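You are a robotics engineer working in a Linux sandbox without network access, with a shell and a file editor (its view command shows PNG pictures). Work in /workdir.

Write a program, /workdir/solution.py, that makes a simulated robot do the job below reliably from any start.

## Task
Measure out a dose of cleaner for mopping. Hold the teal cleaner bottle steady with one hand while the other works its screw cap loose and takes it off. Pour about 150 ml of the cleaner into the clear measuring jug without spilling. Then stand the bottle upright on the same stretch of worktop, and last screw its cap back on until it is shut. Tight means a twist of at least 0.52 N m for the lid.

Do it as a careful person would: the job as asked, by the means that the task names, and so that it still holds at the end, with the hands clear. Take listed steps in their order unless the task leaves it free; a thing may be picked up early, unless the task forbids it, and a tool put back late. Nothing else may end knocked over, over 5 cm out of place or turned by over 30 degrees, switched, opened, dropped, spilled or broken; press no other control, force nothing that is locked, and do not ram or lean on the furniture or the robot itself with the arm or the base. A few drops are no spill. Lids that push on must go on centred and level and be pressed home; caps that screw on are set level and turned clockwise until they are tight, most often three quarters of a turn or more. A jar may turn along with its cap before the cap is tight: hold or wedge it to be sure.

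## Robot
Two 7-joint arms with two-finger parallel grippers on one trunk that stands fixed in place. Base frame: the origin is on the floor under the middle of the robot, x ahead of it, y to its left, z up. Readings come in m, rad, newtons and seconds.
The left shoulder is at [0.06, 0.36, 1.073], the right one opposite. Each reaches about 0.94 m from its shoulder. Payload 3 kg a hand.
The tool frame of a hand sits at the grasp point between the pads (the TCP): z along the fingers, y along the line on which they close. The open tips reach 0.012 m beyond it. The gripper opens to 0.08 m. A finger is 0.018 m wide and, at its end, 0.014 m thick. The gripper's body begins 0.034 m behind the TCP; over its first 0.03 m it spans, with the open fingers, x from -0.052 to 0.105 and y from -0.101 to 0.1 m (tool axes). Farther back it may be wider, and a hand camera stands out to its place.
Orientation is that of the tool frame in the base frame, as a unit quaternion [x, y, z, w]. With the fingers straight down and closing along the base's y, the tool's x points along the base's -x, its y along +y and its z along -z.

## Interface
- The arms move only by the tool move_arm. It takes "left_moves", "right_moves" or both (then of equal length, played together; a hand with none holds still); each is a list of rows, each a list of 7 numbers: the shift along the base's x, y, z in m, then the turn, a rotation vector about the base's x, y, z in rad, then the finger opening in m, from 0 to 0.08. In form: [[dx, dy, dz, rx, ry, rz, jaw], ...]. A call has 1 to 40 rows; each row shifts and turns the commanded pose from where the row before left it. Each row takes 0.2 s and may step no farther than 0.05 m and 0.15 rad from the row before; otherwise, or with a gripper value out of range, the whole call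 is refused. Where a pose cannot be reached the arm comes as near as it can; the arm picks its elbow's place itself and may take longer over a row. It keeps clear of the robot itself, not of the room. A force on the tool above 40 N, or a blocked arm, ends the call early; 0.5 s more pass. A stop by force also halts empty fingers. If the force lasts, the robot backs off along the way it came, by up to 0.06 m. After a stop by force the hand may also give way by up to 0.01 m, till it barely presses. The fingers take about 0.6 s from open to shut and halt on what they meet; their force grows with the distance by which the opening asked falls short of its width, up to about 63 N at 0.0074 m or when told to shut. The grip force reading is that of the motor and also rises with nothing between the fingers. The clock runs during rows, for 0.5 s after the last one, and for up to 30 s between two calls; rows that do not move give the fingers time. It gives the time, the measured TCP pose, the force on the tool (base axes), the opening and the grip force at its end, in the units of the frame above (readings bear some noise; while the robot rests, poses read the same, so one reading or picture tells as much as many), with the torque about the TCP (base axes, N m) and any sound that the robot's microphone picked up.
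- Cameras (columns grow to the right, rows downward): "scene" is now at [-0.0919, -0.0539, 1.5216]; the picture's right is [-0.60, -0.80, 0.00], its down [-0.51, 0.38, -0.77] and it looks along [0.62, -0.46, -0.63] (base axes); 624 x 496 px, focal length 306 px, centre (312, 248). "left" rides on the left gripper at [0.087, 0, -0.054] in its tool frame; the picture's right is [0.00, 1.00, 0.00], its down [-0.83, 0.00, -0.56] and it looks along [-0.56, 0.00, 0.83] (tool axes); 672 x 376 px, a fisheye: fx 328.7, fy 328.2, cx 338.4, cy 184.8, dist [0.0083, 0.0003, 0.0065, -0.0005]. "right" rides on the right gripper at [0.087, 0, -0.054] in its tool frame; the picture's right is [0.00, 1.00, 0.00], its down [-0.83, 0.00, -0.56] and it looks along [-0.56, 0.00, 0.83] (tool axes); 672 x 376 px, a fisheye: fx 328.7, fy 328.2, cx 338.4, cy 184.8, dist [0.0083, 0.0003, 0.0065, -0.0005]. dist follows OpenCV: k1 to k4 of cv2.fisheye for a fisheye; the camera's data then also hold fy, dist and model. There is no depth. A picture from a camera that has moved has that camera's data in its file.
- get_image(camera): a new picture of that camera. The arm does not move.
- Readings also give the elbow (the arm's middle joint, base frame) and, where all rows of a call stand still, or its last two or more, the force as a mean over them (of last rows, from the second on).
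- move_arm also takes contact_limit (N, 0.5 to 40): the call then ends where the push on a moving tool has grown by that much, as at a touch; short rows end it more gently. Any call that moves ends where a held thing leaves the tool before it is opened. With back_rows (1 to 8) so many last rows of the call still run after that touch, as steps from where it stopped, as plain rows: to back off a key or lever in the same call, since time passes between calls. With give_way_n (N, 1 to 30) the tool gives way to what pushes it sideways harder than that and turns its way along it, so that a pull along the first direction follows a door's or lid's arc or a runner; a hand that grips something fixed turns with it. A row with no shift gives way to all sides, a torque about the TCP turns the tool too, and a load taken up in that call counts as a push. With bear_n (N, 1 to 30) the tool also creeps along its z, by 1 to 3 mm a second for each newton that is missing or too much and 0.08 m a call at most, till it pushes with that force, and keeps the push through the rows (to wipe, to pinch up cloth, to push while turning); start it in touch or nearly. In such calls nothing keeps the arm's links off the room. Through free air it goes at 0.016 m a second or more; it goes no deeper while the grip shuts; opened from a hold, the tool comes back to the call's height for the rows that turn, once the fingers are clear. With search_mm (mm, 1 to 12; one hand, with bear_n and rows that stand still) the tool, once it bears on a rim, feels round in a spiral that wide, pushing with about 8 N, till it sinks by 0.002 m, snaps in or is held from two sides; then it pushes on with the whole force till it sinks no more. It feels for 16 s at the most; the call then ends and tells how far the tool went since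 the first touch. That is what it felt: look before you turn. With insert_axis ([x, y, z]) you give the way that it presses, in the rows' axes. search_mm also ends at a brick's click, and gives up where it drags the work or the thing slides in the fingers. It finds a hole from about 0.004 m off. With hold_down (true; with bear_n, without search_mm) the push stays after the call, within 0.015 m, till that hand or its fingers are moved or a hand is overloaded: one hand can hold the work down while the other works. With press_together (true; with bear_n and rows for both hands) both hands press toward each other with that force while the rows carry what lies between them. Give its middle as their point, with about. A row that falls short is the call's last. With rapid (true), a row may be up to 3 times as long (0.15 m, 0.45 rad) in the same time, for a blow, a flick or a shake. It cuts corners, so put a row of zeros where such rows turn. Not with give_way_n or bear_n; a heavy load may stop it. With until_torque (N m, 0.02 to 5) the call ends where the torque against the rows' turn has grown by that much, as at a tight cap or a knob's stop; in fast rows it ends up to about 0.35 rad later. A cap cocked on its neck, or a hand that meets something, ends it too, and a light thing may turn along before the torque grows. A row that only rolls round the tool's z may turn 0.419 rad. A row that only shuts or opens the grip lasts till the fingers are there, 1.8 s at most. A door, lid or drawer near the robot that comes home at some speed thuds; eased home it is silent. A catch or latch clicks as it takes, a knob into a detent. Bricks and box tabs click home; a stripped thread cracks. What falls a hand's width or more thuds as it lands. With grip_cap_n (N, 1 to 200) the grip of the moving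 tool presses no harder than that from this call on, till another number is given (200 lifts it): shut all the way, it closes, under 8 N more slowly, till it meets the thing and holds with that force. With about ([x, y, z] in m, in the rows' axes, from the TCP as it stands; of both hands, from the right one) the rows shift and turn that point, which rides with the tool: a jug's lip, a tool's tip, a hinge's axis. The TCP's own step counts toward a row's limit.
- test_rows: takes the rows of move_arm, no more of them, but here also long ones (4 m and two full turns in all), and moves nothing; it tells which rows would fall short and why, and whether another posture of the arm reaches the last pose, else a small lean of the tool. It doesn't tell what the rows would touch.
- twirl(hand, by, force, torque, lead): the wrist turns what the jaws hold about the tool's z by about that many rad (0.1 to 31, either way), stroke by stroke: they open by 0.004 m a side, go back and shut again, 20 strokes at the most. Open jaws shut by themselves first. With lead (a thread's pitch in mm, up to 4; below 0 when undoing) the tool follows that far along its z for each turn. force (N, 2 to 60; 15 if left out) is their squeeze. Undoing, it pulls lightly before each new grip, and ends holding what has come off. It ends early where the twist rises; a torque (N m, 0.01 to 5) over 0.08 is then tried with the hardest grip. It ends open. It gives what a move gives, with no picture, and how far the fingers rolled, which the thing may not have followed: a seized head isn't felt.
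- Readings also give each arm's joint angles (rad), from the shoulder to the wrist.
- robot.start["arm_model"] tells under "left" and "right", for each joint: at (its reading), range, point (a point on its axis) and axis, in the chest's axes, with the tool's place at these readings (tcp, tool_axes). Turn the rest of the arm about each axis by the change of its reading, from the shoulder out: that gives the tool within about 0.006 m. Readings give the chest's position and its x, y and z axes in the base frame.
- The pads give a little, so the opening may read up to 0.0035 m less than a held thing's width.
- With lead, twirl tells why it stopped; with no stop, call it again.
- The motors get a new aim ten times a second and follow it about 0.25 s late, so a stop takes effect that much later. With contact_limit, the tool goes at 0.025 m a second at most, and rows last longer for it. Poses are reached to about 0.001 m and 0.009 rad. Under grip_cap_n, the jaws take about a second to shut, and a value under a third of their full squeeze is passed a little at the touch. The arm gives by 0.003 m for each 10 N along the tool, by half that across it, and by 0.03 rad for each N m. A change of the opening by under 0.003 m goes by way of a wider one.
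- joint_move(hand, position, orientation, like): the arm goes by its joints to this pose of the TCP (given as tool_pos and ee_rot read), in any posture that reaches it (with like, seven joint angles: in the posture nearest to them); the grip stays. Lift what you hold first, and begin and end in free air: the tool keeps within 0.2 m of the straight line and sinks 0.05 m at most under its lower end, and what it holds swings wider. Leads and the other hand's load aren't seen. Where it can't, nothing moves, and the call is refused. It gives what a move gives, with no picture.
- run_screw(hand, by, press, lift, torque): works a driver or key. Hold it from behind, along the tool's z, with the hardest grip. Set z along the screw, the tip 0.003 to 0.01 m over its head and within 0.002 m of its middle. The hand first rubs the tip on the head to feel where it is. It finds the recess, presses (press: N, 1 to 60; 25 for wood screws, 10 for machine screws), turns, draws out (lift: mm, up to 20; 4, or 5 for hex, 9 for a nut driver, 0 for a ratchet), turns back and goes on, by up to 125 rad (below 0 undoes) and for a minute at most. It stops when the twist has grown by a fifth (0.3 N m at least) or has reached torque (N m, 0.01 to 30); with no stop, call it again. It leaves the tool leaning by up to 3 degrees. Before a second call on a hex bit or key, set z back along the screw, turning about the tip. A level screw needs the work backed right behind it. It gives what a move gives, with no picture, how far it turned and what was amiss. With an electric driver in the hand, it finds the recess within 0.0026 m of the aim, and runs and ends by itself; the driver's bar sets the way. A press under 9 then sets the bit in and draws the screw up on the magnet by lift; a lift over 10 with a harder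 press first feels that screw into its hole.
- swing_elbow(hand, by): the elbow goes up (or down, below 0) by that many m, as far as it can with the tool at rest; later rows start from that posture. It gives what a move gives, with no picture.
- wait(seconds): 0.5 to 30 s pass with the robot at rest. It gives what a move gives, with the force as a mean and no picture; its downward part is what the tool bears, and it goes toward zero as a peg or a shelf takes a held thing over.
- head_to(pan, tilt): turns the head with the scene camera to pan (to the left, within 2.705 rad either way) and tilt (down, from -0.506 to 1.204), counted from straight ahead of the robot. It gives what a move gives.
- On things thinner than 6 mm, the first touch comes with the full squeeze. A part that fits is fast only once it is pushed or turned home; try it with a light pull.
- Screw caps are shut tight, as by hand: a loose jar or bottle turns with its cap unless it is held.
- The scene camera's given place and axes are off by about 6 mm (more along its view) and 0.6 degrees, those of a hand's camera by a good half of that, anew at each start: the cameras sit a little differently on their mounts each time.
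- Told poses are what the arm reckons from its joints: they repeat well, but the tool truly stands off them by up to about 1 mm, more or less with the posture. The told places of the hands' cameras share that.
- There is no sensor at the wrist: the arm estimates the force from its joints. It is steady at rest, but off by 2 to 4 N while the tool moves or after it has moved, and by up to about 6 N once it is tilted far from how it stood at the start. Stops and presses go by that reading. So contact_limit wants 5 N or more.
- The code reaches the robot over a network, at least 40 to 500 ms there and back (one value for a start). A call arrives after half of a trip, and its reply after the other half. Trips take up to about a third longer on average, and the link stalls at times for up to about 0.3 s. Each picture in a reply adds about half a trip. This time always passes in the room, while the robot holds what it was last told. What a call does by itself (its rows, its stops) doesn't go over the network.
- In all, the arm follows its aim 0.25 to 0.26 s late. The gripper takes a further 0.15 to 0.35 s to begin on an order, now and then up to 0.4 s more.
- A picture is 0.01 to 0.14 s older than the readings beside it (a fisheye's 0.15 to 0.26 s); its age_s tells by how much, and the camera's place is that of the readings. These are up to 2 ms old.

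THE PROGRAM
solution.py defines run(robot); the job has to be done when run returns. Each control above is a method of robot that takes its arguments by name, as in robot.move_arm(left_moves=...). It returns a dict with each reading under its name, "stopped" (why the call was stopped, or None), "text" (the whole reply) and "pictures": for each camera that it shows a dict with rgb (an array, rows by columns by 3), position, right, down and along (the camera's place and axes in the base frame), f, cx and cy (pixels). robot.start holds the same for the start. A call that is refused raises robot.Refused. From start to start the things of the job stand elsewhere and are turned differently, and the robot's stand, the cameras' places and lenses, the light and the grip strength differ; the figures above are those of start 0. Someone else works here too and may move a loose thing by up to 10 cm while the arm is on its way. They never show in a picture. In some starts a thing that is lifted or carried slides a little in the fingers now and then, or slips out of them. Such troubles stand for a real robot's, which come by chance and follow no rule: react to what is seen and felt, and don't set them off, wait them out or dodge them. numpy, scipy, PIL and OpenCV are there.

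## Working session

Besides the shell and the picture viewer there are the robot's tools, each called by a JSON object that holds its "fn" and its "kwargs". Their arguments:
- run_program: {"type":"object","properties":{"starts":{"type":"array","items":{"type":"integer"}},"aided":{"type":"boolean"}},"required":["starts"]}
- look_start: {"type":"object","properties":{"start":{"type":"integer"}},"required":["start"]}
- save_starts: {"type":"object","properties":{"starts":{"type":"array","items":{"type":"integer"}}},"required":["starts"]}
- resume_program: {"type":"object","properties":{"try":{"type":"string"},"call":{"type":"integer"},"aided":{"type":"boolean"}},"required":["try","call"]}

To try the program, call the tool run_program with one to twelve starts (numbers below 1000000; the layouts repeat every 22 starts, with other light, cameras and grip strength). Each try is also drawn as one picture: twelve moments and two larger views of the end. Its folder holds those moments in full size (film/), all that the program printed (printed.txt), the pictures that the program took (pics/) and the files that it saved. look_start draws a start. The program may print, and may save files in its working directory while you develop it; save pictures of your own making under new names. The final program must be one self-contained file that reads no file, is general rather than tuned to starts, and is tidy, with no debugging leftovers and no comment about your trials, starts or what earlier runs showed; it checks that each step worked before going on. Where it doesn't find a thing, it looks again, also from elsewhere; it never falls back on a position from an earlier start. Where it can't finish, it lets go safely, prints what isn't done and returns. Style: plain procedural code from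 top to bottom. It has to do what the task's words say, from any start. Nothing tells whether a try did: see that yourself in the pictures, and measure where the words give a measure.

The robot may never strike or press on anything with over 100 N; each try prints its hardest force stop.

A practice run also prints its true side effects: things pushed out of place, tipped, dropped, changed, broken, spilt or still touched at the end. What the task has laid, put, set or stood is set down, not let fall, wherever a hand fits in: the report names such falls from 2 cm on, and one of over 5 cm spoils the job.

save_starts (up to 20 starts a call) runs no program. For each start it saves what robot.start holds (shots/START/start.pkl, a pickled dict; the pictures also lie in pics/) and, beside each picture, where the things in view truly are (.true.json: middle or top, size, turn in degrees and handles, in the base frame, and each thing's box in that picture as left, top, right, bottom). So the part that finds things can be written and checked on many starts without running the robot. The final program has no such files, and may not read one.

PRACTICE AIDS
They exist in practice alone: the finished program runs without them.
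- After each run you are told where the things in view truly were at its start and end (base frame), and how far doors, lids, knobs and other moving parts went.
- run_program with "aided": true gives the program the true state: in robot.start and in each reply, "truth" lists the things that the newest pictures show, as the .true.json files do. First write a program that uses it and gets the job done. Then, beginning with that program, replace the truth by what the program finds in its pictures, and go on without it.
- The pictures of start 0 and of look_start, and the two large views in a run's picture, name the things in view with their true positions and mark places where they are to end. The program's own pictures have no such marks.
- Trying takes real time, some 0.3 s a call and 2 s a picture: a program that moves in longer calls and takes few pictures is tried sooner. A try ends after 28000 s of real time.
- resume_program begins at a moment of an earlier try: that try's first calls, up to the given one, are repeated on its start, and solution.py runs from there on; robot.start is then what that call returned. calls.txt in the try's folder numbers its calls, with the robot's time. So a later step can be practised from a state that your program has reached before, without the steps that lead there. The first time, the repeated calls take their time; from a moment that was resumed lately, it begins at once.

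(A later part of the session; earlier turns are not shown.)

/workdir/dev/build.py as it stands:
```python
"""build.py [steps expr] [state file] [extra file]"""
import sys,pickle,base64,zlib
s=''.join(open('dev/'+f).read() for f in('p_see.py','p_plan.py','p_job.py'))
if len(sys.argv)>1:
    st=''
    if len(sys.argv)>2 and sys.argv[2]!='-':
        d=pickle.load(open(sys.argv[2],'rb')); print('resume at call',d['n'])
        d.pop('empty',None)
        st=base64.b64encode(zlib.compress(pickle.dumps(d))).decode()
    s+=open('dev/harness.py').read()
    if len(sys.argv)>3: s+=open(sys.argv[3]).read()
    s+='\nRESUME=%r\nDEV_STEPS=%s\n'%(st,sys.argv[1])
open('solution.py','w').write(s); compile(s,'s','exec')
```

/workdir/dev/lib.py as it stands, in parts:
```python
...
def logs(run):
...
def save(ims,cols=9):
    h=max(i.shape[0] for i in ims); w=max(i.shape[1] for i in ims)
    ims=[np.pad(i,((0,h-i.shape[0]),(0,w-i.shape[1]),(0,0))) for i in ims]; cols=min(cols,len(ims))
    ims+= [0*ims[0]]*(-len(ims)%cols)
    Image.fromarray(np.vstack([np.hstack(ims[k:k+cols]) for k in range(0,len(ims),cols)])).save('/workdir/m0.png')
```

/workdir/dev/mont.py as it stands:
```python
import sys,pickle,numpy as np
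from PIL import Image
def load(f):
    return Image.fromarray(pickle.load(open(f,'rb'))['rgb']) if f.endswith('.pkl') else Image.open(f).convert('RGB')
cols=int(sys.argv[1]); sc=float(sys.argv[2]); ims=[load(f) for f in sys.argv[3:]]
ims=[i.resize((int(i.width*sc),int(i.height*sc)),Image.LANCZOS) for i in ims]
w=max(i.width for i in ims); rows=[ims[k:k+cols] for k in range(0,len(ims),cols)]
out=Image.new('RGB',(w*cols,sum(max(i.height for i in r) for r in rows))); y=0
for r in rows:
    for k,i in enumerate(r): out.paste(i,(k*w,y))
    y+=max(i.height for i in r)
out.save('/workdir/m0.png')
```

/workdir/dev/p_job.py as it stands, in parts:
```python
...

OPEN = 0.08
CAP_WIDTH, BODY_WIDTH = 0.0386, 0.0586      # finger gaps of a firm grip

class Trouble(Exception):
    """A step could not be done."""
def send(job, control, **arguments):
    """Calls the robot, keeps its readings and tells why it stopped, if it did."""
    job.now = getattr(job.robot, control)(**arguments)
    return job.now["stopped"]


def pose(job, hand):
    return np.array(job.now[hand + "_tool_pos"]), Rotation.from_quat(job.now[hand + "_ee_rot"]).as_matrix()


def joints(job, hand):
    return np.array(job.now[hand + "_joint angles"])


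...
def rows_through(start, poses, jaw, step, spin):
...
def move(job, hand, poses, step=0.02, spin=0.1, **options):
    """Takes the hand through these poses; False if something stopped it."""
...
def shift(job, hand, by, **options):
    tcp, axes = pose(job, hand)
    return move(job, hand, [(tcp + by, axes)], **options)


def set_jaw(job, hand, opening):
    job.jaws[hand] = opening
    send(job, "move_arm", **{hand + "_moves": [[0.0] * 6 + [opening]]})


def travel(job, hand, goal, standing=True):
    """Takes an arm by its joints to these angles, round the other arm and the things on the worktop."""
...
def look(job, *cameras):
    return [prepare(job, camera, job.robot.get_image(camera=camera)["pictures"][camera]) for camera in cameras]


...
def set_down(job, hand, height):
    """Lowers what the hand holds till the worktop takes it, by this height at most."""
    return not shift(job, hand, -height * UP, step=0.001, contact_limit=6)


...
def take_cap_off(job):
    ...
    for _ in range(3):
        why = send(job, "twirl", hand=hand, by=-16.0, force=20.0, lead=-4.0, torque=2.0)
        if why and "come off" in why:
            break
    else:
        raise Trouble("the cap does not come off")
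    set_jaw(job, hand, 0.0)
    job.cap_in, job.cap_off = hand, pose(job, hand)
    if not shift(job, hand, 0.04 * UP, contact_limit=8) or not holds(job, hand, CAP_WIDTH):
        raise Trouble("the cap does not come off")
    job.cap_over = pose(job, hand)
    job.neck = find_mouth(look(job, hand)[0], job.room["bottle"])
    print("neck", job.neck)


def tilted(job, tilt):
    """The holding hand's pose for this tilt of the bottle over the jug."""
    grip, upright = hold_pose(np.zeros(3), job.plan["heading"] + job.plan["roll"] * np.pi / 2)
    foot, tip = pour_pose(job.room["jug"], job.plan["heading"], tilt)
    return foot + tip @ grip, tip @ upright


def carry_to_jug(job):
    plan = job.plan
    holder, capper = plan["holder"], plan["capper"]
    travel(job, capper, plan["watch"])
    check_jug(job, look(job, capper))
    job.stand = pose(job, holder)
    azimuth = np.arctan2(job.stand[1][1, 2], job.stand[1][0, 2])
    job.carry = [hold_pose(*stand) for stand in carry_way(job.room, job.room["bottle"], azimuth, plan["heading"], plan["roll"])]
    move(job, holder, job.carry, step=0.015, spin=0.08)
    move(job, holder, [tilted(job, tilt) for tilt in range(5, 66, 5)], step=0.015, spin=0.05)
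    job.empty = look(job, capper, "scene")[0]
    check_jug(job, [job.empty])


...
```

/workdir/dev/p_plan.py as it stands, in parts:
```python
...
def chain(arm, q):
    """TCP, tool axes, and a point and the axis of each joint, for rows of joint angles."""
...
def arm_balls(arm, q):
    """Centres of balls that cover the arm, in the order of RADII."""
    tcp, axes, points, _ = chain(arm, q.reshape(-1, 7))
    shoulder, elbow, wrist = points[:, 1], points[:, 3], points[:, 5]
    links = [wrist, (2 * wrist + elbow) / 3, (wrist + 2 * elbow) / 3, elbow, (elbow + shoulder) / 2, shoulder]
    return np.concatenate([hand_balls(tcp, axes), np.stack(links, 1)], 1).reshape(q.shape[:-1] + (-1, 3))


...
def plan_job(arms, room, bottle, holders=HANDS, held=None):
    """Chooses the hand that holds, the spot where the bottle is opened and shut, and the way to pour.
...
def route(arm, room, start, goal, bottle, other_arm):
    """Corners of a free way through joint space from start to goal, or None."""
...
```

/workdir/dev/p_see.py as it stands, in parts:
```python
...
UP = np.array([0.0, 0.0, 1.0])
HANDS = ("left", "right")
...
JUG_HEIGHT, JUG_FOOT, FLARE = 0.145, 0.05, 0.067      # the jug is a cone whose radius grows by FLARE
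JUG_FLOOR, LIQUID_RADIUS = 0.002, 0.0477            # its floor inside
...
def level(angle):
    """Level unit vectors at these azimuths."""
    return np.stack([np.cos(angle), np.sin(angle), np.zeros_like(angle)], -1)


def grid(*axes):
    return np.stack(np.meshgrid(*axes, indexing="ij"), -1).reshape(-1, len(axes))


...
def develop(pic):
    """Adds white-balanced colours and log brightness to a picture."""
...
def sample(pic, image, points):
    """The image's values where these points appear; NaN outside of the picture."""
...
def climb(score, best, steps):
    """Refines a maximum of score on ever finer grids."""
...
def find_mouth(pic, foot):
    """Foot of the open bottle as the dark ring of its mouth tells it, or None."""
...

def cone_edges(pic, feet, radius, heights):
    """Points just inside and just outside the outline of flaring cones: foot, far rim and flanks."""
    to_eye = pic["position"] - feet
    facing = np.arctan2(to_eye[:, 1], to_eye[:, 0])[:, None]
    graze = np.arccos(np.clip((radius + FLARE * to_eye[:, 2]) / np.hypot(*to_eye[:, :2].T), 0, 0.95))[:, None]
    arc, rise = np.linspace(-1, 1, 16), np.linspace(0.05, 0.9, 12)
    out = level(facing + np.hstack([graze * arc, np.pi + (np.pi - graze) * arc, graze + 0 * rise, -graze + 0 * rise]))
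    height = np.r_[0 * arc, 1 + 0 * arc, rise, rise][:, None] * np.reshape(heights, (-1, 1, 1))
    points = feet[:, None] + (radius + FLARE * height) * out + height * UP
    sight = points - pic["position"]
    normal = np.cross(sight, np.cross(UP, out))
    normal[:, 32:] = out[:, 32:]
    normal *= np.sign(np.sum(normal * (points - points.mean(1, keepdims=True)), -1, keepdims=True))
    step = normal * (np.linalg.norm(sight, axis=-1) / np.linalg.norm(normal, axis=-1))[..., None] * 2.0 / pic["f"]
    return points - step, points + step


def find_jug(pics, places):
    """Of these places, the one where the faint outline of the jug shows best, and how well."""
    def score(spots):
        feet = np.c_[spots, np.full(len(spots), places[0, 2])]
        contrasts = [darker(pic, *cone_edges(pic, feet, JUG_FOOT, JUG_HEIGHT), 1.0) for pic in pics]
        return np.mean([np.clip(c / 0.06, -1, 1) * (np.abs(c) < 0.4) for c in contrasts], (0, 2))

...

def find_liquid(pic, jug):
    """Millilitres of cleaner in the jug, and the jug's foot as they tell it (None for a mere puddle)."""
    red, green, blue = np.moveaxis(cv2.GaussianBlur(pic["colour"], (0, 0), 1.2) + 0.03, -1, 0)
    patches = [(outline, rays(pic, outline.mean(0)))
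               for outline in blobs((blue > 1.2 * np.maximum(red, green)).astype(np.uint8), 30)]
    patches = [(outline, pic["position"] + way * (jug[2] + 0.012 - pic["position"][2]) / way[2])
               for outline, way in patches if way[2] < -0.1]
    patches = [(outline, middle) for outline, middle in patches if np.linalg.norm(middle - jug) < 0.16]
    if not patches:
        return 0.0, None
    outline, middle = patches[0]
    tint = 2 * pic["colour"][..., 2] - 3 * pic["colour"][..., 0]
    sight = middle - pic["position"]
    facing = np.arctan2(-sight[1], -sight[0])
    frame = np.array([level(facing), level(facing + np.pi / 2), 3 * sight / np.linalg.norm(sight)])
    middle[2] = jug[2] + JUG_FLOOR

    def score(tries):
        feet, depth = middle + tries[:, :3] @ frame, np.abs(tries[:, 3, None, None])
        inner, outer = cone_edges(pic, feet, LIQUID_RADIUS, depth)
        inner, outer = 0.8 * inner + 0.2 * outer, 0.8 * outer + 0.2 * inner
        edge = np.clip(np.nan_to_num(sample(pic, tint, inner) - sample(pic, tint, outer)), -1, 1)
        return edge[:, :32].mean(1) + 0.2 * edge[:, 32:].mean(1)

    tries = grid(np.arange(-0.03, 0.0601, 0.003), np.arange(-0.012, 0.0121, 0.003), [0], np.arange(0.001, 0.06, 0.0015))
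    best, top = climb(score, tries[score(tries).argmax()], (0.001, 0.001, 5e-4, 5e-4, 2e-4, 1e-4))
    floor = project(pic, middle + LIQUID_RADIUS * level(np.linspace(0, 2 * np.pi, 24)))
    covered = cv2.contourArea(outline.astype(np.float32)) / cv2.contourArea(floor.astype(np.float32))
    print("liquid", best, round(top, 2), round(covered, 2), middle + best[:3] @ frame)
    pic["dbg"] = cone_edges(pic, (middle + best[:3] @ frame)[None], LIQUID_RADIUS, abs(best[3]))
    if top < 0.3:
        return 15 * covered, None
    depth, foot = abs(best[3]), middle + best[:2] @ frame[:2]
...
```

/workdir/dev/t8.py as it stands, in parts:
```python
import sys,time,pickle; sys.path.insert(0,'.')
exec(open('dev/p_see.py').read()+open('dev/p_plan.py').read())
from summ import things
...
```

View /workdir/m0.png

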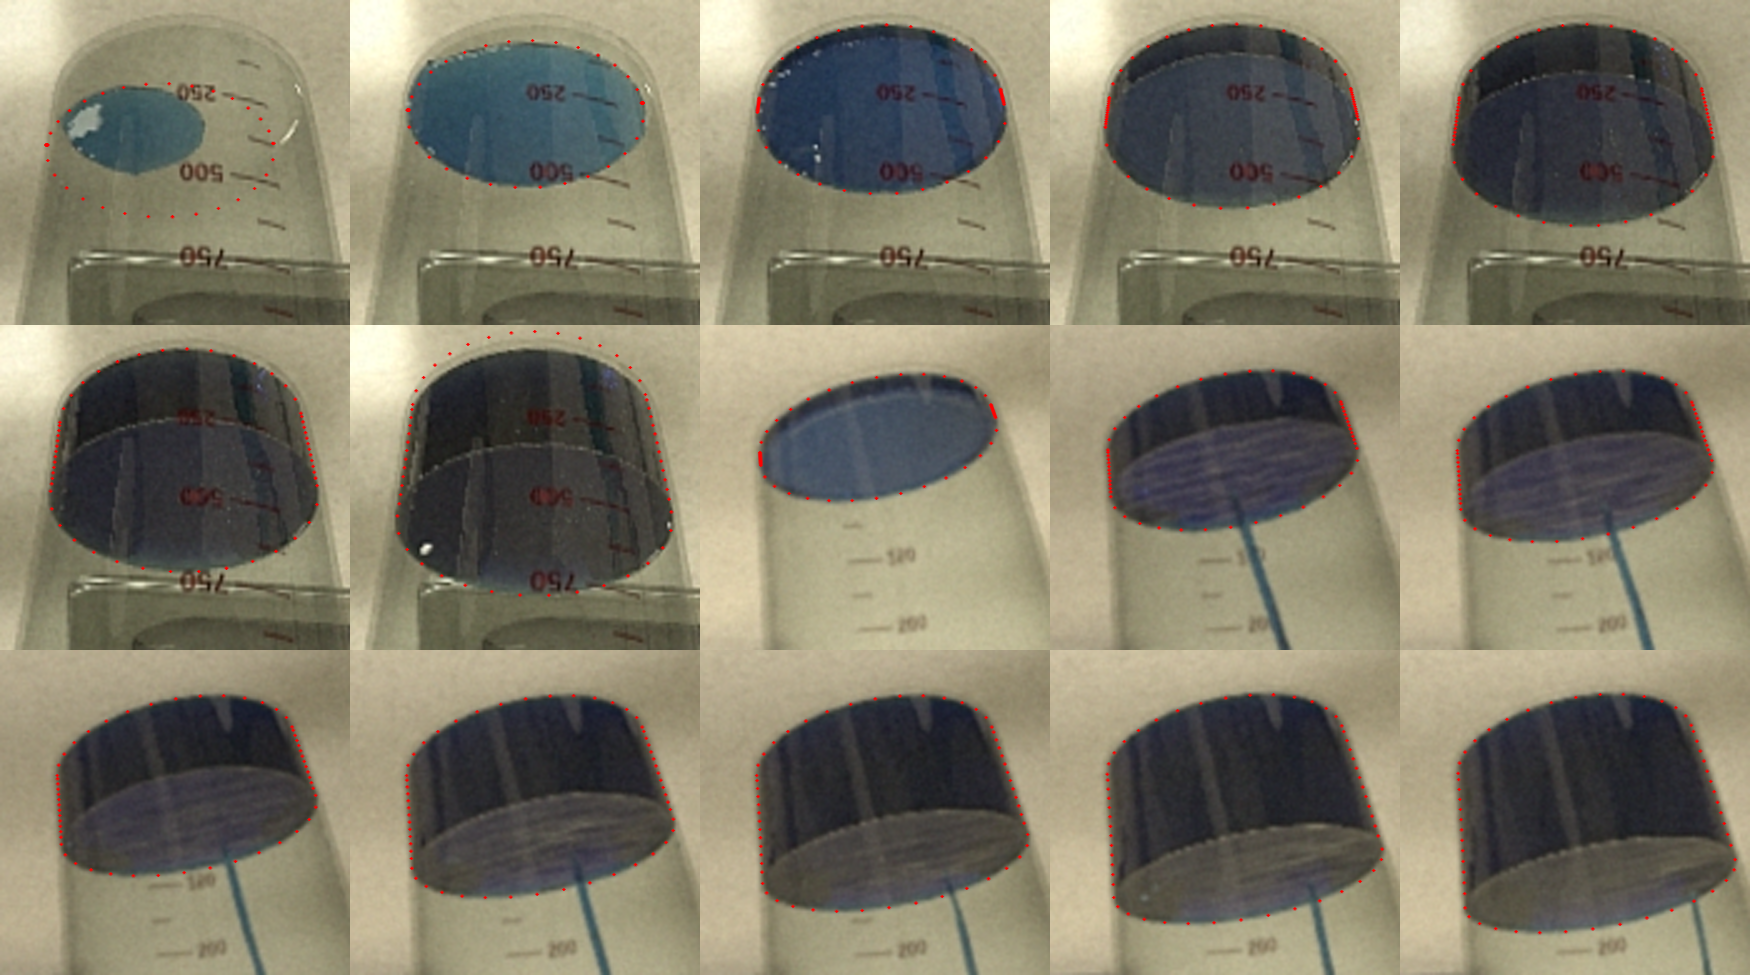

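```bash
cd /workdir && python3 - <<'E'
s=open('dev/p_see.py').read()
s=s[:s.index("def find_liquid")]+'''def find_liquid(pic, jug):
    """Millilitres in the jug: from the outline of the dark liquid, or from the size of a first blue puddle."""
    red, green, blue = np.moveaxis(pic["colour"], -1, 0)
    tint, floor, sight = 2 * blue - 3 * red, jug + JUG_FLOOR * UP, jug - pic["position"]
    facing = np.arctan2(sight[1], sight[0])
    frame = np.array([level(facing), level(facing + np.pi / 2), 3 * sight / np.linalg.norm(sight)])

    def edges(tries):
        inner, outer = cone_edges(pic, floor + tries[:, :3] @ frame, LIQUID_RADIUS, np.abs(tries[:, 3]), 1.2)
        return np.clip(np.nan_to_num(sample(pic, tint, inner) - sample(pic, tint, outer)), -1, 1)

    def score(tries):
        return edges(tries) @ np.r_[[1.0] * 32, [0.25] * 24]

    tries = grid(np.arange(-0.02, 0.0201, 0.002), np.arange(-0.012, 0.0121, 0.002), [0], np.arange(0, 0.06, 0.0015))
    best, _ = climb(score, tries[score(tries).argmax()], (0.001, 0.001, 5e-4, 5e-4, 2e-4, 1e-4))
    depth = abs(best[3])
    print("liquid", best, np.mean(edges(best[None]) > 0.15).round(2), np.median(edges(best[None])).round(2))
    pic["dbg"] = floor + best[:3] @ frame, depth
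    if depth > 0.002 and np.mean(edges(best[None]) > 0.15) > 0.7:
        return 1e6 * np.pi * depth * (LIQUID_RADIUS + FLARE * depth / 2) ** 2
    spots = grid(*[np.linspace(-1, 1, 41)] * 2, [0])
    spots = floor + 0.055 * spots[np.linalg.norm(spots, axis=1) < 1]
    return 20 * np.mean(sample(pic, blue - 1.25 * np.maximum(red, green), spots) > 0.03)
'''
s=s.replace("def cone_edges(pic, feet, radius, heights):","def cone_edges(pic, feet, radius, heights, pixels):").replace('[..., None] * 2.0 / pic["f"]','[..., None] * pixels / pic["f"]').replace("JUG_FOOT, JUG_HEIGHT), 1.0)","JUG_FOOT, JUG_HEIGHT, 2.0), 1.0)")
open('dev/p_see.py','w').write(s)
E
cat >> dev/lib.py <<'E'
def near_edge(p):
    """independent depth: bright line / step at the near edge of the surface, over the front edge of the floor"""
    f,d=p['dbg']; e=p['position']-f; ring=level(np.arctan2(e[1],e[0])+np.linspace(-0.7,0.7,60))
    hs=np.arange(-0.004,d+0.006,0.0001)
    pts=f+(LIQUID_RADIUS+FLARE*hs[:,None,None])*ring+hs[:,None,None]*UP
    prof=np.nanmean(sample(p,p['colour'].mean(-1),pts),1); g=np.gradient(prof)
    h0=hs[np.argmin(np.where(hs<0.004,g,9))]; w=(np.abs(hs-d)<0.005)&(hs>0.004)
    if not w.any(): return 0,0
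    h1=hs[np.argmax(np.where(w,g,-9))]; h2=hs[np.argmax(np.where(w&(hs<h1+0.002),prof,-9))]
    V=lambda h:round(1e6*np.pi*h*(LIQUID_RADIUS+FLARE*h/2)**2)
    return V(h1-h0),V(h2-h0)
E
cat > dev/a4.py <<'E'
exec(open('dev/lib.py').read())
L=logs('011'); P=[(L[k],L[k]['e']['room']['jug']) for k in sorted(L)[1:]]
for n in ('b0','c00','c01','c02','c03','c11','c13','c21','c23'):
    P.append((develop(pickle.load(open(f'runs/009_start4/{n}.pkl','rb'))),np.array([0.738,-0.157,0.91])))
for p,j in P:
    t=time.time(); r=find_liquid(p,j); print('   ->',round(r,1),near_edge(p),round(time.time()-t,2), find_jug([p],j+grid(*[np.arange(-.12,.12,.005)]*2,[0])))
E
python3 dev/a4.py
```

```text
liquid [-0.005   0.0018 -0.0037  0.0284] 0.07 0.09
   -> 0.0 (192, 172) 0.27 (array([ 0.7137, -0.1624,  0.9096]), np.float32(0.81640816), np.float32(0.4457809))
liquid [-0.0047  0.002  -0.0041  0.0167] 0.11 0.1
   -> 0.0 (144, 159) 0.2 (array([ 0.7144, -0.1638,  0.9096]), np.float32(0.8189102), np.float32(0.4453326))
liquid [-0.0048  0.0019 -0.0039  0.0265] 0.04 0.09
   -> 0.0 (158, 169) 0.19 (array([ 0.7144, -0.1638,  0.9096]), np.float32(0.80553085), np.float32(0.45125118))
liquid [-0.0046  0.002  -0.0043  0.0026] 0.12 0.08
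   -> 0.4 (55, 29) 0.19 (array([ 0.7144, -0.1638,  0.9096]), np.float32(0.79311854), np.float32(0.46619514))
liquid [ 0.0071 -0.0001  0.0001  0.    ] 1.0 0.52
   -> 8.9 (34, 27) 0.22 (array([ 0.7144, -0.1638,  0.9096]), np.float32(0.8237948), np.float32(0.4637073))
liquid [-0.0001  0.002  -0.0015  0.0067] 1.0 0.62
   -> 48.3 (46, 61) 0.19 (array([ 0.7137, -0.1617,  0.9096]), np.float32(0.771369), np.float32(0.45357898))
liquid [-0.0008  0.0021 -0.0011  0.0139] 1.0 0.42
   -> 101.3 (97, 110) 0.19 (array([ 0.7144, -0.1598,  0.9096]), np.float32(0.7513882), np.float32(0.43781298))
liquid [-0.0006  0.0022 -0.0014  0.0219] 1.0 0.39
   -> 161.4 (155, 166) 0.19 (array([ 0.7137, -0.1618,  0.9096]), np.float32(0.73927784), np.float32(0.4122519))
liquid [-0.0008  0.002  -0.0012  0.0314] 1.0 0.36
   -> 234.5 (226, 236) 0.2 (array([ 0.7137, -0.1617,  0.9096]), np.float32(0.7350129), np.float32(0.40161234))
liquid [-0.0008  0.002  -0.0011  0.042 ] 1.0 0.32
   -> 318.2 (310, 319) 0.2 (array([ 0.7137, -0.1617,  0.9096]), np.float32(0.7150189), np.float32(0.43381923))
liquid [ 0.002   0.0019 -0.0013  0.006 ] 1.0 0.52
   -> 43.3 (50, 64) 0.19 (array([ 0.736 , -0.1563,  0.91  ]), np.float32(0.85793704), np.float32(0.46910858))
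liquid [ 0.0027  0.0018 -0.0017  0.0057] 0.98 0.53
   -> 41.1 (45, 59) 0.19 (array([ 0.736 , -0.1556,  0.91  ]), np.float32(0.8598296), np.float32(0.5068902))
liquid [ 0.0001  0.0015 -0.0023  0.0199] 1.0 0.37
   -> 146.2 (148, 161) 0.19 (array([ 0.7374, -0.1583,  0.91  ]), np.float32(0.8225688), np.float32(0.5397775))
liquid [ 0.0003  0.0015 -0.0029  0.0248] 1.0 0.37
   -> 183.5 (181, 197) 0.19 (array([ 0.7353, -0.1597,  0.91  ]), np.float32(0.8227553), np.float32(0.5241321))
liquid [ 0.0005  0.0017 -0.0033  0.0286] 1.0 0.36
   -> 212.7 (208, 223) 0.19 (array([ 0.7353, -0.1597,  0.91  ]), np.float32(0.7783149), np.float32(0.52073795))
liquid [ 0.0005  0.0016 -0.0034  0.038 ] 1.0 0.37
   -> 286.3 (282, 297) 0.2 (array([ 0.7353, -0.1603,  0.91  ]), np.float32(0.77017087), np.float32(0.54462695))
liquid [ 0.0006  0.0016 -0.0035  0.0439] 1.0 0.36
   -> 333.4 (331, 345) 0.19 (array([ 0.7373, -0.1583,  0.91  ]), np.float32(0.7372388), np.float32(0.53062326))
liquid [ 0.0009  0.0015 -0.0031  0.0504] 1.0 0.37
   -> 386.2 (385, 399) 0.2 (array([ 0.7373, -0.1583,  0.91  ]), np.float32(0.7622863), np.float32(0.60882646))
liquid [ 0.0007  0.0016 -0.0029  0.0546] 1.0 0.37
   -> 420.8 (419, 432) 0.2 (array([ 0.7373, -0.1583,  0.91  ]), np.float32(0.76134235), np.float32(0.5435934))
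```

```bash
cd /workdir && python3 - <<'E'
s=open('dev/p_see.py').read()
s=s.replace("sample(pic, blue - 1.25 * np.maximum(red, green), spots) > 0.03","sample(pic, blue - 1.3 * red, spots) > 0.03").replace("    red, green, blue = np.moveaxis(pic[\"colour\"], -1, 0)\n    tint, floor","    red, _, blue = np.moveaxis(pic[\"colour\"], -1, 0)\n    tint, floor")
s=s.replace('''    print("liquid", best, np.mean(edges(best[None]) > 0.15).round(2), np.median(edges(best[None])).round(2))\n''','')
open('dev/p_see.py','w').write(s)
s=open('dev/p_job.py').read()
s=s.replace("job.cap_over = pose(job, hand)","job.cap_over, job.cap_joints = pose(job, hand), joints(job, hand)")
s=s.replace("shift(job, hand, 0.04 * UP, contact_limit=8)","shift(job, hand, 0.045 * UP, contact_limit=8)")
s=s.replace('''    return not shift(job, hand, -height * UP, step=0.001, contact_limit=6)''','''    shift(job, hand, -height * UP, step=0.0012, contact_limit=11)''')
s=s[:s.index("    move(job, holder, [tilted(job, tilt) for tilt in range(5, 66, 5)]")]+'''    move(job, holder, [tilted(job, tilt) for tilt in range(5, 56, 5)], step=0.015, spin=0.05)
    job.tilt = 55


def tip_once(job, peak):
    """Tips the bottle to this angle for a second and back till the flow stops."""
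    tilts = [*np.linspace(job.tilt, peak, 2 + int((peak - job.tilt) / 2.6))[1:], *[peak] * 5,
             *np.linspace(peak, peak - 15, 7)[1:], *[peak - 15] * 6]
    rows = rows_through(tilted(job, job.tilt), [tilted(job, tilt) for tilt in tilts], 0.0, 0.05, 0.15)
    job.tilt = peak - 15
    if send(job, "move_arm", **{job.plan["holder"] + "_moves": rows}):
        raise Trouble("the pouring hand was stopped")


def pour(job):
    """Pours in ever smaller splashes and reads the jug's level after each."""
    peak, poured = 68.0, 0.0
    for _ in range(25):
        tip_once(job, peak)
        pic = look(job, job.plan["capper"])[0]
        jug, score, _ = find_jug([pic], job.room["jug"] + grid(*[np.arange(-0.12, 0.1201, 0.005)] * 2, [0]))
        before, poured = poured, find_liquid(pic, jug)
        print("POUR", round(peak, 1), round(poured, 1), jug, round(score, 2))
        if poured > DOSE - 4:
            return
        gain, wanted = max(poured - before, 2.0), min(40, 0.7 * (DOSE - poured) + 2)
        peak += min(np.cbrt(wanted / FLOW) - np.cbrt(gain / FLOW) + gain / ML_PER_DEGREE, 2.5)
        if peak > 92:
            break
    raise Trouble("the dose was not reached")


def stand_bottle(job):
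    holder = job.plan["holder"]
    move(job, holder, [tilted(job, tilt) for tilt in np.linspace(job.tilt, 0, 15)[1:]], step=0.015, spin=0.05)
    tcp, axes = job.stand
    move(job, holder, job.carry[:0:-1] + [(tcp + 0.02 * UP, axes)], step=0.015, spin=0.08)
    set_down(job, holder, pose(job, holder)[0][2] - tcp[2] + 0.002)
    set_jaw(job, holder, OPEN)
    send(job, "wait", seconds=1.0)
    set_jaw(job, holder, 0.0)


def bring_cap(job):
    hand = job.plan["capper"]
    travel(job, hand, job.cap_joints)
    move(job, hand, [job.cap_over])
    neck = find_mouth(look(job, hand)[0], job.neck)
    tcp, axes = job.cap_off
    tcp = tcp + neck - job.neck
    move(job, hand, [(tcp + 0.015 * UP, axes)])
    move(job, hand, [(tcp + 0.003 * UP, axes)], step=0.002, contact_limit=7)
    look(job, hand)


def shut(job):
    hand = job.plan["capper"]
    shift(job, hand, -0.015 * UP, step=0.0007, contact_limit=6)
    look(job, hand)
    for _ in range(2):
        send(job, "twirl", hand=hand, by=16.0, force=20.0, lead=4.0, torque=0.8)
        print(job.now["text"].split("chest")[-1][-400:])
        look(job, hand)


STEPS = [survey, take_hold, take_cap_off, carry_to_jug, pour, stand_bottle, bring_cap, shut]
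'''
s=s.replace("OPEN = 0.08\n","DOSE = 150.0\nFLOW = 0.14             # ml in one splash, for the cube of the degrees past the start of the flow\nML_PER_DEGREE = 33.0    # what has to be poured for the flow to start a degree later\nOPEN = 0.08\n")
open('dev/p_job.py','w').write(s)
E
python3 dev/build.py STEPS
```

```text
(no output)
```

{"fn": "run_program", "kwargs": {"starts": [4], "aided": true}}

```text
start 4: the program ran to its end; ended at 55 s after 35 calls; force stops 0; side effects: none; picture: runs/012_start4/film.png
truly, at the start (base frame, m): cleaner bottle middle [0.698, 0.168, 1.034], turned 95.0 degrees; measuring jug middle [0.701, -0.156, 0.982], turned 175.0 degrees; left tea point worktop top [0.888, 0.122, 0.91], turned -90.0 degrees; lid middle [0.698, 0.168, 1.149], turned 95.0 degrees
truly, at the end (base frame, m): cleaner bottle middle [0.664, 0.045, 1.034], turned 127.0 degrees; measuring jug middle [0.701, -0.156, 0.982], turned 175.0 degrees; left tea point worktop top [0.888, 0.122, 0.91], turned -90.0 degrees; lid middle [0.664, 0.045, 1.149], turned 127.0 degrees; kettle switch middle [0.871, 0.185, 0.948], turned to 0.0 degrees (shut 0.0, open 14.0); kettle lid middle [0.969, 0.237, 1.125], turned to -0.0 degrees (shut 0.0, open 82.0); kitchen roll middle [0.949, -0.098, 1.025], turned 180.0 degrees; kettle middle [0.968, 0.209, 1.024], turned -90.0 degrees
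truly, parts that move: kettle lid turns from 0 (shut) to 82 (open) degrees: -0 at the start, -0 to -0 on the way, -0 at the end; kettle switch turns from 0 (shut) to 14 (open) degrees: 0 at the start, 0 to 0 on the way, 0 at the end
.719 -0.158  0.982] y175 t0
bottle [0.6696 0.0223 0.9091] 127.2 0.0302
#19 pic left check_bottle<fetch<take_hold  c [0.669 0.022 1.034] y126 t0 l [0.669 0.022 1.149] y126 t0 m [ 0.719 -0.158  0.982] y175 t0
#20 pic scene check_bottle<fetch<take_hold  c [0.669 0.022 1.034] y126 t0 l [0.669 0.022 1.149] y126 t0 m [ 0.719 -0.158  0.982] y175 t0
bottle [0.6689 0.0218 0.9093] 131.5 0.0009
#21 move_arm fetch<take_hold t32.7 l [0.6694, 0.0223, 1.1971] F [0.3, 0.8, -0.9] Tz -0.19 g 0.08
#22 move_arm fetch<take_hold t35.3 l [0.6678, 0.0217, 1.153] F [0.1, 0.8, 0.3] Tz -0.09 g 0.08
#23 move_arm set_jaw<fetch<take_hold t37.1 l [0.6678, 0.0218, 1.1529] F [-0.5, 0.9, 0.2] Tz -0.1 g 0.038
#24 move_arm shift<fetch<take_hold t38.6 l [0.6686, 0.0217, 1.1578] F [-0.4, -0.3, -11.7] Tz -0.12 g 0.038
#25 move_arm fetch<take_hold t40.4 l [0.6609, 0.0511, 1.1634] F [-0.6, 0.1, -9.6] Tz -0.14 g 0.038
#26 move_arm shift<set_down<fetch t43.4 l [0.6608, 0.0512, 1.1531] F [0.4, -0.2, -4.9] Tz -0.17 g 0.038
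#27 move_arm set_jaw<fetch<take_hold t45.6 l [0.6609, 0.0513, 1.153] F [-0.8, 0.3, -0.7] Tz -0.14 g 0.0798
#28 move_arm shift<fetch<take_hold t47.0 l [0.6607, 0.0513, 1.1968] F [-0.7, 0.3, -1.3] Tz -0.1 g 0.0798
#29 pic left check_bottle<fetch<take_hold  c [0.664 0.045 1.034] y127 t0 l [0.664 0.045 1.149] y127 t0 m [ 0.719 -0.158  0.982] y175 t0
#30 pic scene check_bottle<fetch<take_hold  c [0.664 0.045 1.034] y127 t0 l [0.664 0.045 1.149] y127 t0 m [ 0.719 -0.158  0.982] y175 t0
bottle [0.6654 0.045  0.9094] 131.7 0.0077
#35 REFUSED joint_move travel<take_hold it found no way there; nothing moved
, job.plan["joints"][0])
    ~~~~~~^^^^^^^^^^^^^^^^^^^^^^^^^^^^^^^^^^^^
  File "solution.py", line 743, in travel
    if send(job, "joint_move", hand=hand, position=tcp[0].tolist(), like=q.tolist(),
       ~~~~^^^^^^^^^^^^^^^^^^^^^^^^^^^^^^^^^^^^^^^^^^^^^^^^^^^^^^^^^^^^^^^^^^^^^^^^^
            orientation=Rotation.from_matrix(axes[0]).as_quat().tolist()):
            ^^^^^^^^^^^^^^^^^^^^^^^^^^^^^^^^^^^^^^^^^^^^^^^^^^^^^^^^^^^^^
  File "solution.py", line 684, in send
    job.now = getattr(job.robot, control)(**arguments)
              ~~~~~~~~~~~~~~~~~~~~~~~~~~~^^^^^^^^^^^^^
  File "solution.py", line 1025, in g
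    try: r = f(**k)
             ~^^^^^
           ~~~~~~~~~~~~^^
Refused: it found no way there; nothing moved
```

```bash
cd /workdir && cut -c1-250 runs/012_start4/printed.txt | head -22; python3 dev/mont.py 4 0.6 runs/012_start4/film/*.png; ls runs/012_start4/film
```

```text
{'corner': array([0.5783, 0.5009, 0.9096]), 'inward': np.float64(0.00500000000000111), 'jug': array([ 0.7193, -0.1564,  0.9096]), 'bottle': array([0.697 , 0.1665, 0.9096])} 1.6509691067295038 0.7461839 0.565738
=== done survey at call 0
{'cost': np.float64(0.96), 'holder': 'right', 'capper': 'left', 'spot': array([0.66, 0.05, 0.91]), 'azimuth': np.float64(-0.9), 'heading': np.float64(0.27), 'roll': np.float64(-1.0), 'over_cap': array([ 0.62,  0.42, -0.21,  1.18,  0.08,  1.55, -0.83]
#4 pic left check_bottle<fetch<take_hold  c [0.698 0.168 1.034] y95 t0 l [0.698 0.168 1.149] y95 t0 m [ 0.719 -0.158  0.982] y175 t0
#5 pic scene check_bottle<fetch<take_hold  c [0.698 0.168 1.034] y95 t0 l [0.698 0.168 1.149] y95 t0 m [ 0.719 -0.158  0.982] y175 t0
bottle [0.6986 0.1682 0.9092] 99.0 0.0023
#6 move_arm fetch<take_hold t10.4 l [0.6982, 0.1683, 1.1976] F [-0.8, 0.3, -1.6] Tz -0.16 g 0.08
#7 move_arm fetch<take_hold t13.0 l [0.6986, 0.1684, 1.1529] F [-1.2, -0.4, -0.5] Tz 0.0 g 0.08
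#8 move_arm set_jaw<fetch<take_hold t14.7 l [0.6984, 0.1685, 1.153] F [-1.5, -2.4, 0.2] Tz -0.03 g 0.0386
#9 move_arm shift<fetch<take_hold t16.1 l [0.6984, 0.1687, 1.1613] F [-0.1, 1.0, -10.0] Tz -0.1 g 0.0386
#10 move_arm fetch<take_hold t19.9 l [0.6615, 0.0516, 1.1594] F [-0.5, 1.7, -9.7] Tz -0.02 g 0.0386
#11 move_arm shift<set_down<fetch t22.9 l [0.6613, 0.0514, 1.1532] F [-0.8, 1.4, -6.8] Tz 0.05 g 0.0386 ('stopped', "stopped in row 12 (left hand): the force on the tool changed by as much as was asked; the commanded pose now lies on the row's line, 
#12 move_arm set_jaw<fetch<take_hold t24.7 l [0.6615, 0.0517, 1.1535] F [0.0, 1.4, -0.1] Tz 0.0 g 0.0798
#13 move_arm shift<fetch<take_hold t26.1 l [0.6608, 0.0514, 1.1975] F [-0.7, -0.3, -0.4] Tz -0.03 g 0.08
#14 pic left check_bottle<fetch<take_hold  c [0.669 0.022 1.034] y126 t0 l [0.669 0.022 1.149] y126 t0 m [ 0.719 -0.158  0.982] y175 t0
#15 pic scene check_bottle<fetch<take_hold  c [0.669 0.022 1.034] y126 t0 l [0.669 0.022 1.149] y126 t0 m [ 0.719 -0.158  0.982] y175 t0
bottle [0.6696 0.0223 0.9091] 127.2 0.0302
#19 pic left check_bottle<fetch<take_hold  c [0.669 0.022 1.034] y126 t0 l [0.669 0.022 1.149] y126 t0 m [ 0.719 -0.158  0.982] y175 t0
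#20 pic scene check_bottle<fetch<take_hold  c [0.669 0.022 1.034] y126 t0 l [0.669 0.022 1.149] y126 t0 m [ 0.719 -0.158  0.982] y175 t0
bottle [0.6689 0.0218 0.9093] 131.5 0.0009
#21 move_arm fetch<take_hold t32.7 l [0.6694, 0.0223, 1.1971] F [0.3, 0.8, -0.9] Tz -0.19 g 0.08
#22 move_arm fetch<take_hold t35.3 l [0.6678, 0.0217, 1.153] F [0.1, 0.8, 0.3] Tz -0.09 g 0.08
00_0s.png
01_6s.png
02_9s.png
03_15s.png
04_20s.png
05_26s.png
06_31s.png
07_37s.png
08_43s.png
09_47s.png
10_55s.png
11_55s.png
```

View /workdir/runs/012_start4/film.png

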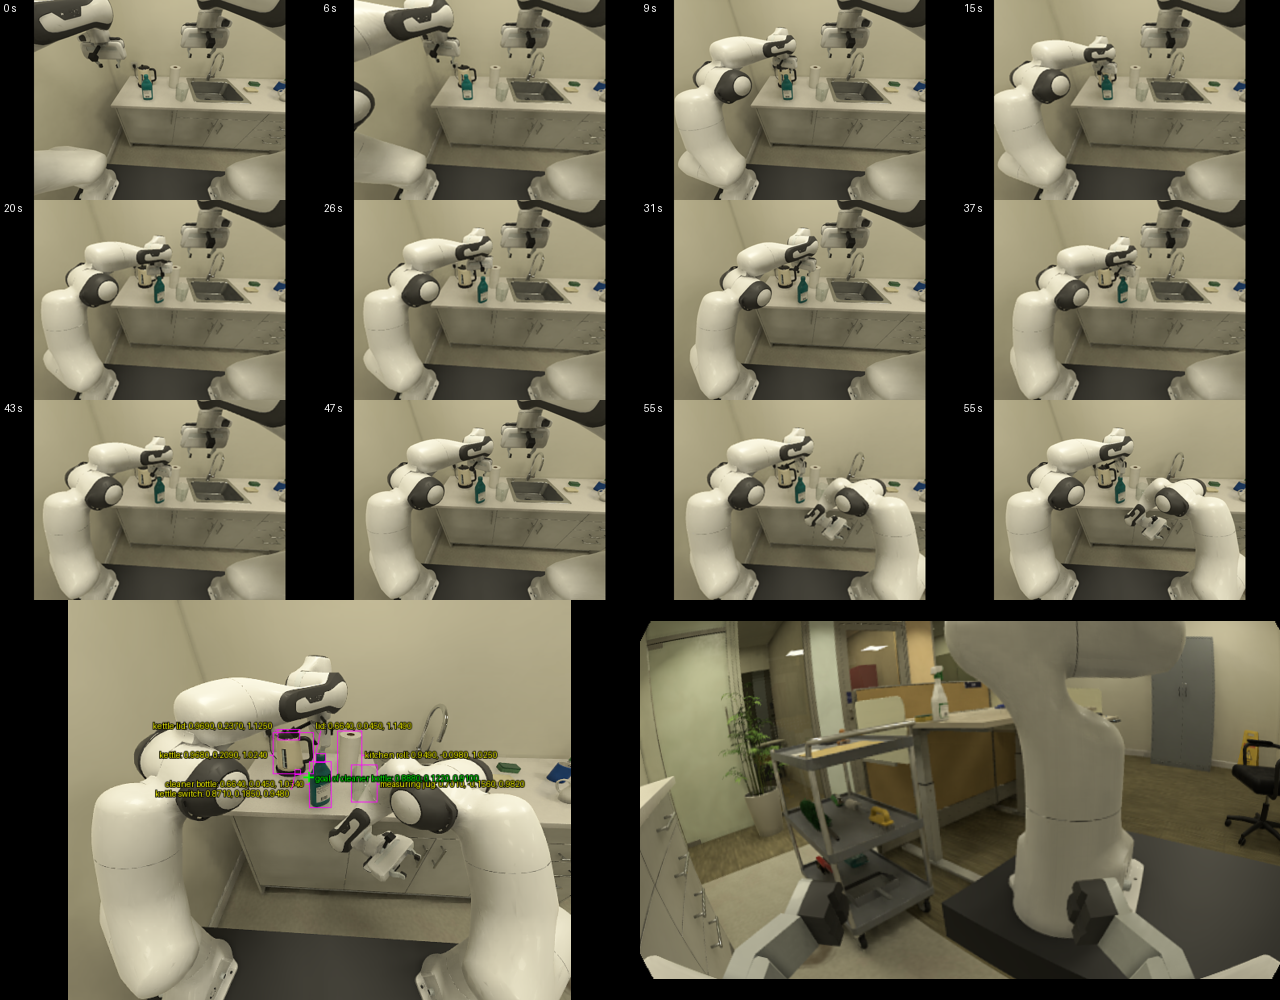

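```bash
cd /workdir && cat > dev/a5.py <<'E'
exec(open('dev/lib.py').read())
L=logs('012'); e=L[29]['e']; s=pickle.load(open('shots/4/start.pkl','rb'))
arms={h:dict({k:np.array(v,float) for k,v in s['arm_model'][h].items()},chest=np.array(s['chest position'])) for h in HANDS}
room=e['room']; r0=dict(L[4]['e']['room']); P=plan_job(arms,r0,r0['bottle'])[0]
np.set_printoptions(precision=2)
print(arms['right']['range'].T); print(P['joints'])
q=np.array(e['read']['right_joint angles'])
R=route(arms['right'],room,q,P['joints'][0],room['bottle'],arm_balls(arms['left'],P['over_cap']))
for a,b in zip(R,R[1:]):
  for q in np.linspace(a,b,5):
    t,ax,pts,_=chain(arms['right'],q[None]); print(q,t[0],ax[0][:,2],pts[0,3])
for k in (4,14,19,29): print(L[k]['tool'][1][:,0])
ims=[cv2.resize(np.array(Image.open(f).convert('RGB'))[150:300,220:400],None,fx=2.4,fy=2.4,interpolation=cv2.INTER_CUBIC) for f in sorted(glob.glob('runs/012_start4/film/*'))[3:10]]
print(Image.open(sorted(glob.glob('runs/012_start4/film/*'))[3]).size)
save(ims,4)
E
python3 dev/a5.py
```

```text
[[-2.86 -1.73 -2.86  0.1  -2.86 -0.58 -3.65]
 [ 2.86  1.73  2.86  3.04  2.86  3.12  2.08]]
[[ 1.07  1.07 -0.07  0.97 -1.35  1.87 -1.07]
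 [ 0.99  0.96 -0.09  1.16 -1.36  1.77 -1.01]
 [ 1.    0.93 -0.1   1.17 -1.37  1.77 -1.03]
 [ 1.04  0.78 -0.08  1.41 -1.29  1.86 -0.92]
 [ 1.04  0.64 -0.06  1.64 -1.22  1.91 -0.81]
 [ 1.02  0.52 -0.07  1.83 -1.16  1.92 -0.73]
 [ 0.98  0.43 -0.09  1.97 -1.13  1.9  -0.68]
 [ 0.92  0.38 -0.14  2.05 -1.13  1.86 -0.66]
 [ 0.9   0.32 -0.12  2.05 -1.16  1.9  -1.15]
 [ 0.87  0.33 -0.11  1.96 -1.2   1.92 -1.67]
 [ 0.85  0.34 -0.1   1.93 -1.22  1.92 -2.04]
 [ 0.85  0.31 -0.09  1.95 -1.22  1.94 -2.4 ]]
[ 0.26 -0.21  0.17  1.48  0.04  1.87  0.43] [ 0.46 -0.16  1.38] [-0. -0. -1.] [ 0.07 -0.34  1.4 ]
[ 0.44  0.21  0.05  1.79 -0.12  2.06  0.18] [ 0.44 -0.19  1.09] [-0.65 -0.46 -0.61] [ 0.19 -0.29  1.37]
[ 0.61  0.63 -0.06  2.1  -0.28  2.24 -0.07] [ 0.32 -0.27  0.94] [-0.69 -0.67  0.27] [ 0.27 -0.22  1.28]
[ 0.79  1.05 -0.18  2.41 -0.43  2.42 -0.32] [ 0.23 -0.36  0.94] [-0.17 -0.32  0.93] [ 0.29 -0.15  1.16]
[ 0.97  1.47 -0.3   2.72 -0.59  2.61 -0.57] [ 0.21 -0.38  0.99] [0.34 0.41 0.85] [ 0.26 -0.11  1.03]
[ 0.97  1.47 -0.3   2.72 -0.59  2.61 -0.57] [ 0.21 -0.38  0.99] [0.34 0.41 0.85] [ 0.26 -0.11  1.03]
[ 1.1   1.47 -0.04  2.69 -0.63  2.59 -0.64] [ 0.19 -0.35  0.95] [0.47 0.33 0.82] [ 0.21 -0.07  1.02]
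[ 1.24  1.47  0.22  2.66 -0.67  2.58 -0.71] [ 0.16 -0.31  0.91] [0.62 0.3  0.73] [ 0.15 -0.05  1.03]
[ 1.37  1.47  0.47  2.63 -0.7   2.56 -0.77] [ 0.11 -0.29  0.89] [0.75 0.33 0.58] [ 0.09 -0.04  1.03]
[ 1.5   1.47  0.73  2.6  -0.74  2.55 -0.84] [ 0.05 -0.28  0.87] [0.83 0.4  0.38] [ 0.03 -0.04  1.04]
[ 1.5   1.47  0.73  2.6  -0.74  2.55 -0.84] [ 0.05 -0.28  0.87] [0.83 0.4  0.38] [ 0.03 -0.04  1.04]
[ 1.39  1.37  0.53  2.19 -0.89  2.38 -0.9 ] [ 0.08 -0.19  0.76] [ 0.87 -0.18  0.46] [ 0.08 -0.03  1.07]
[ 1.29  1.27  0.33  1.79 -1.04  2.21 -0.96] [ 0.2  -0.05  0.72] [ 0.73 -0.6   0.31] [ 0.13 -0.04  1.09]
[ 1.18  1.17  0.13  1.38 -1.19  2.04 -1.02] [0.4  0.08 0.79] [ 0.62 -0.78  0.09] [ 0.17 -0.06  1.12]
[ 1.07  1.07 -0.07  0.97 -1.35  1.87 -1.07] [0.6  0.12 1.01] [ 0.62 -0.79 -0.  ] [ 0.22 -0.08  1.15]
[-0.96  0.29  0.  ]
[-0.96 -0.28  0.  ]
[-0.87  0.48  0.  ]
[-0.87  0.48  0.  ]
(640, 400)
```

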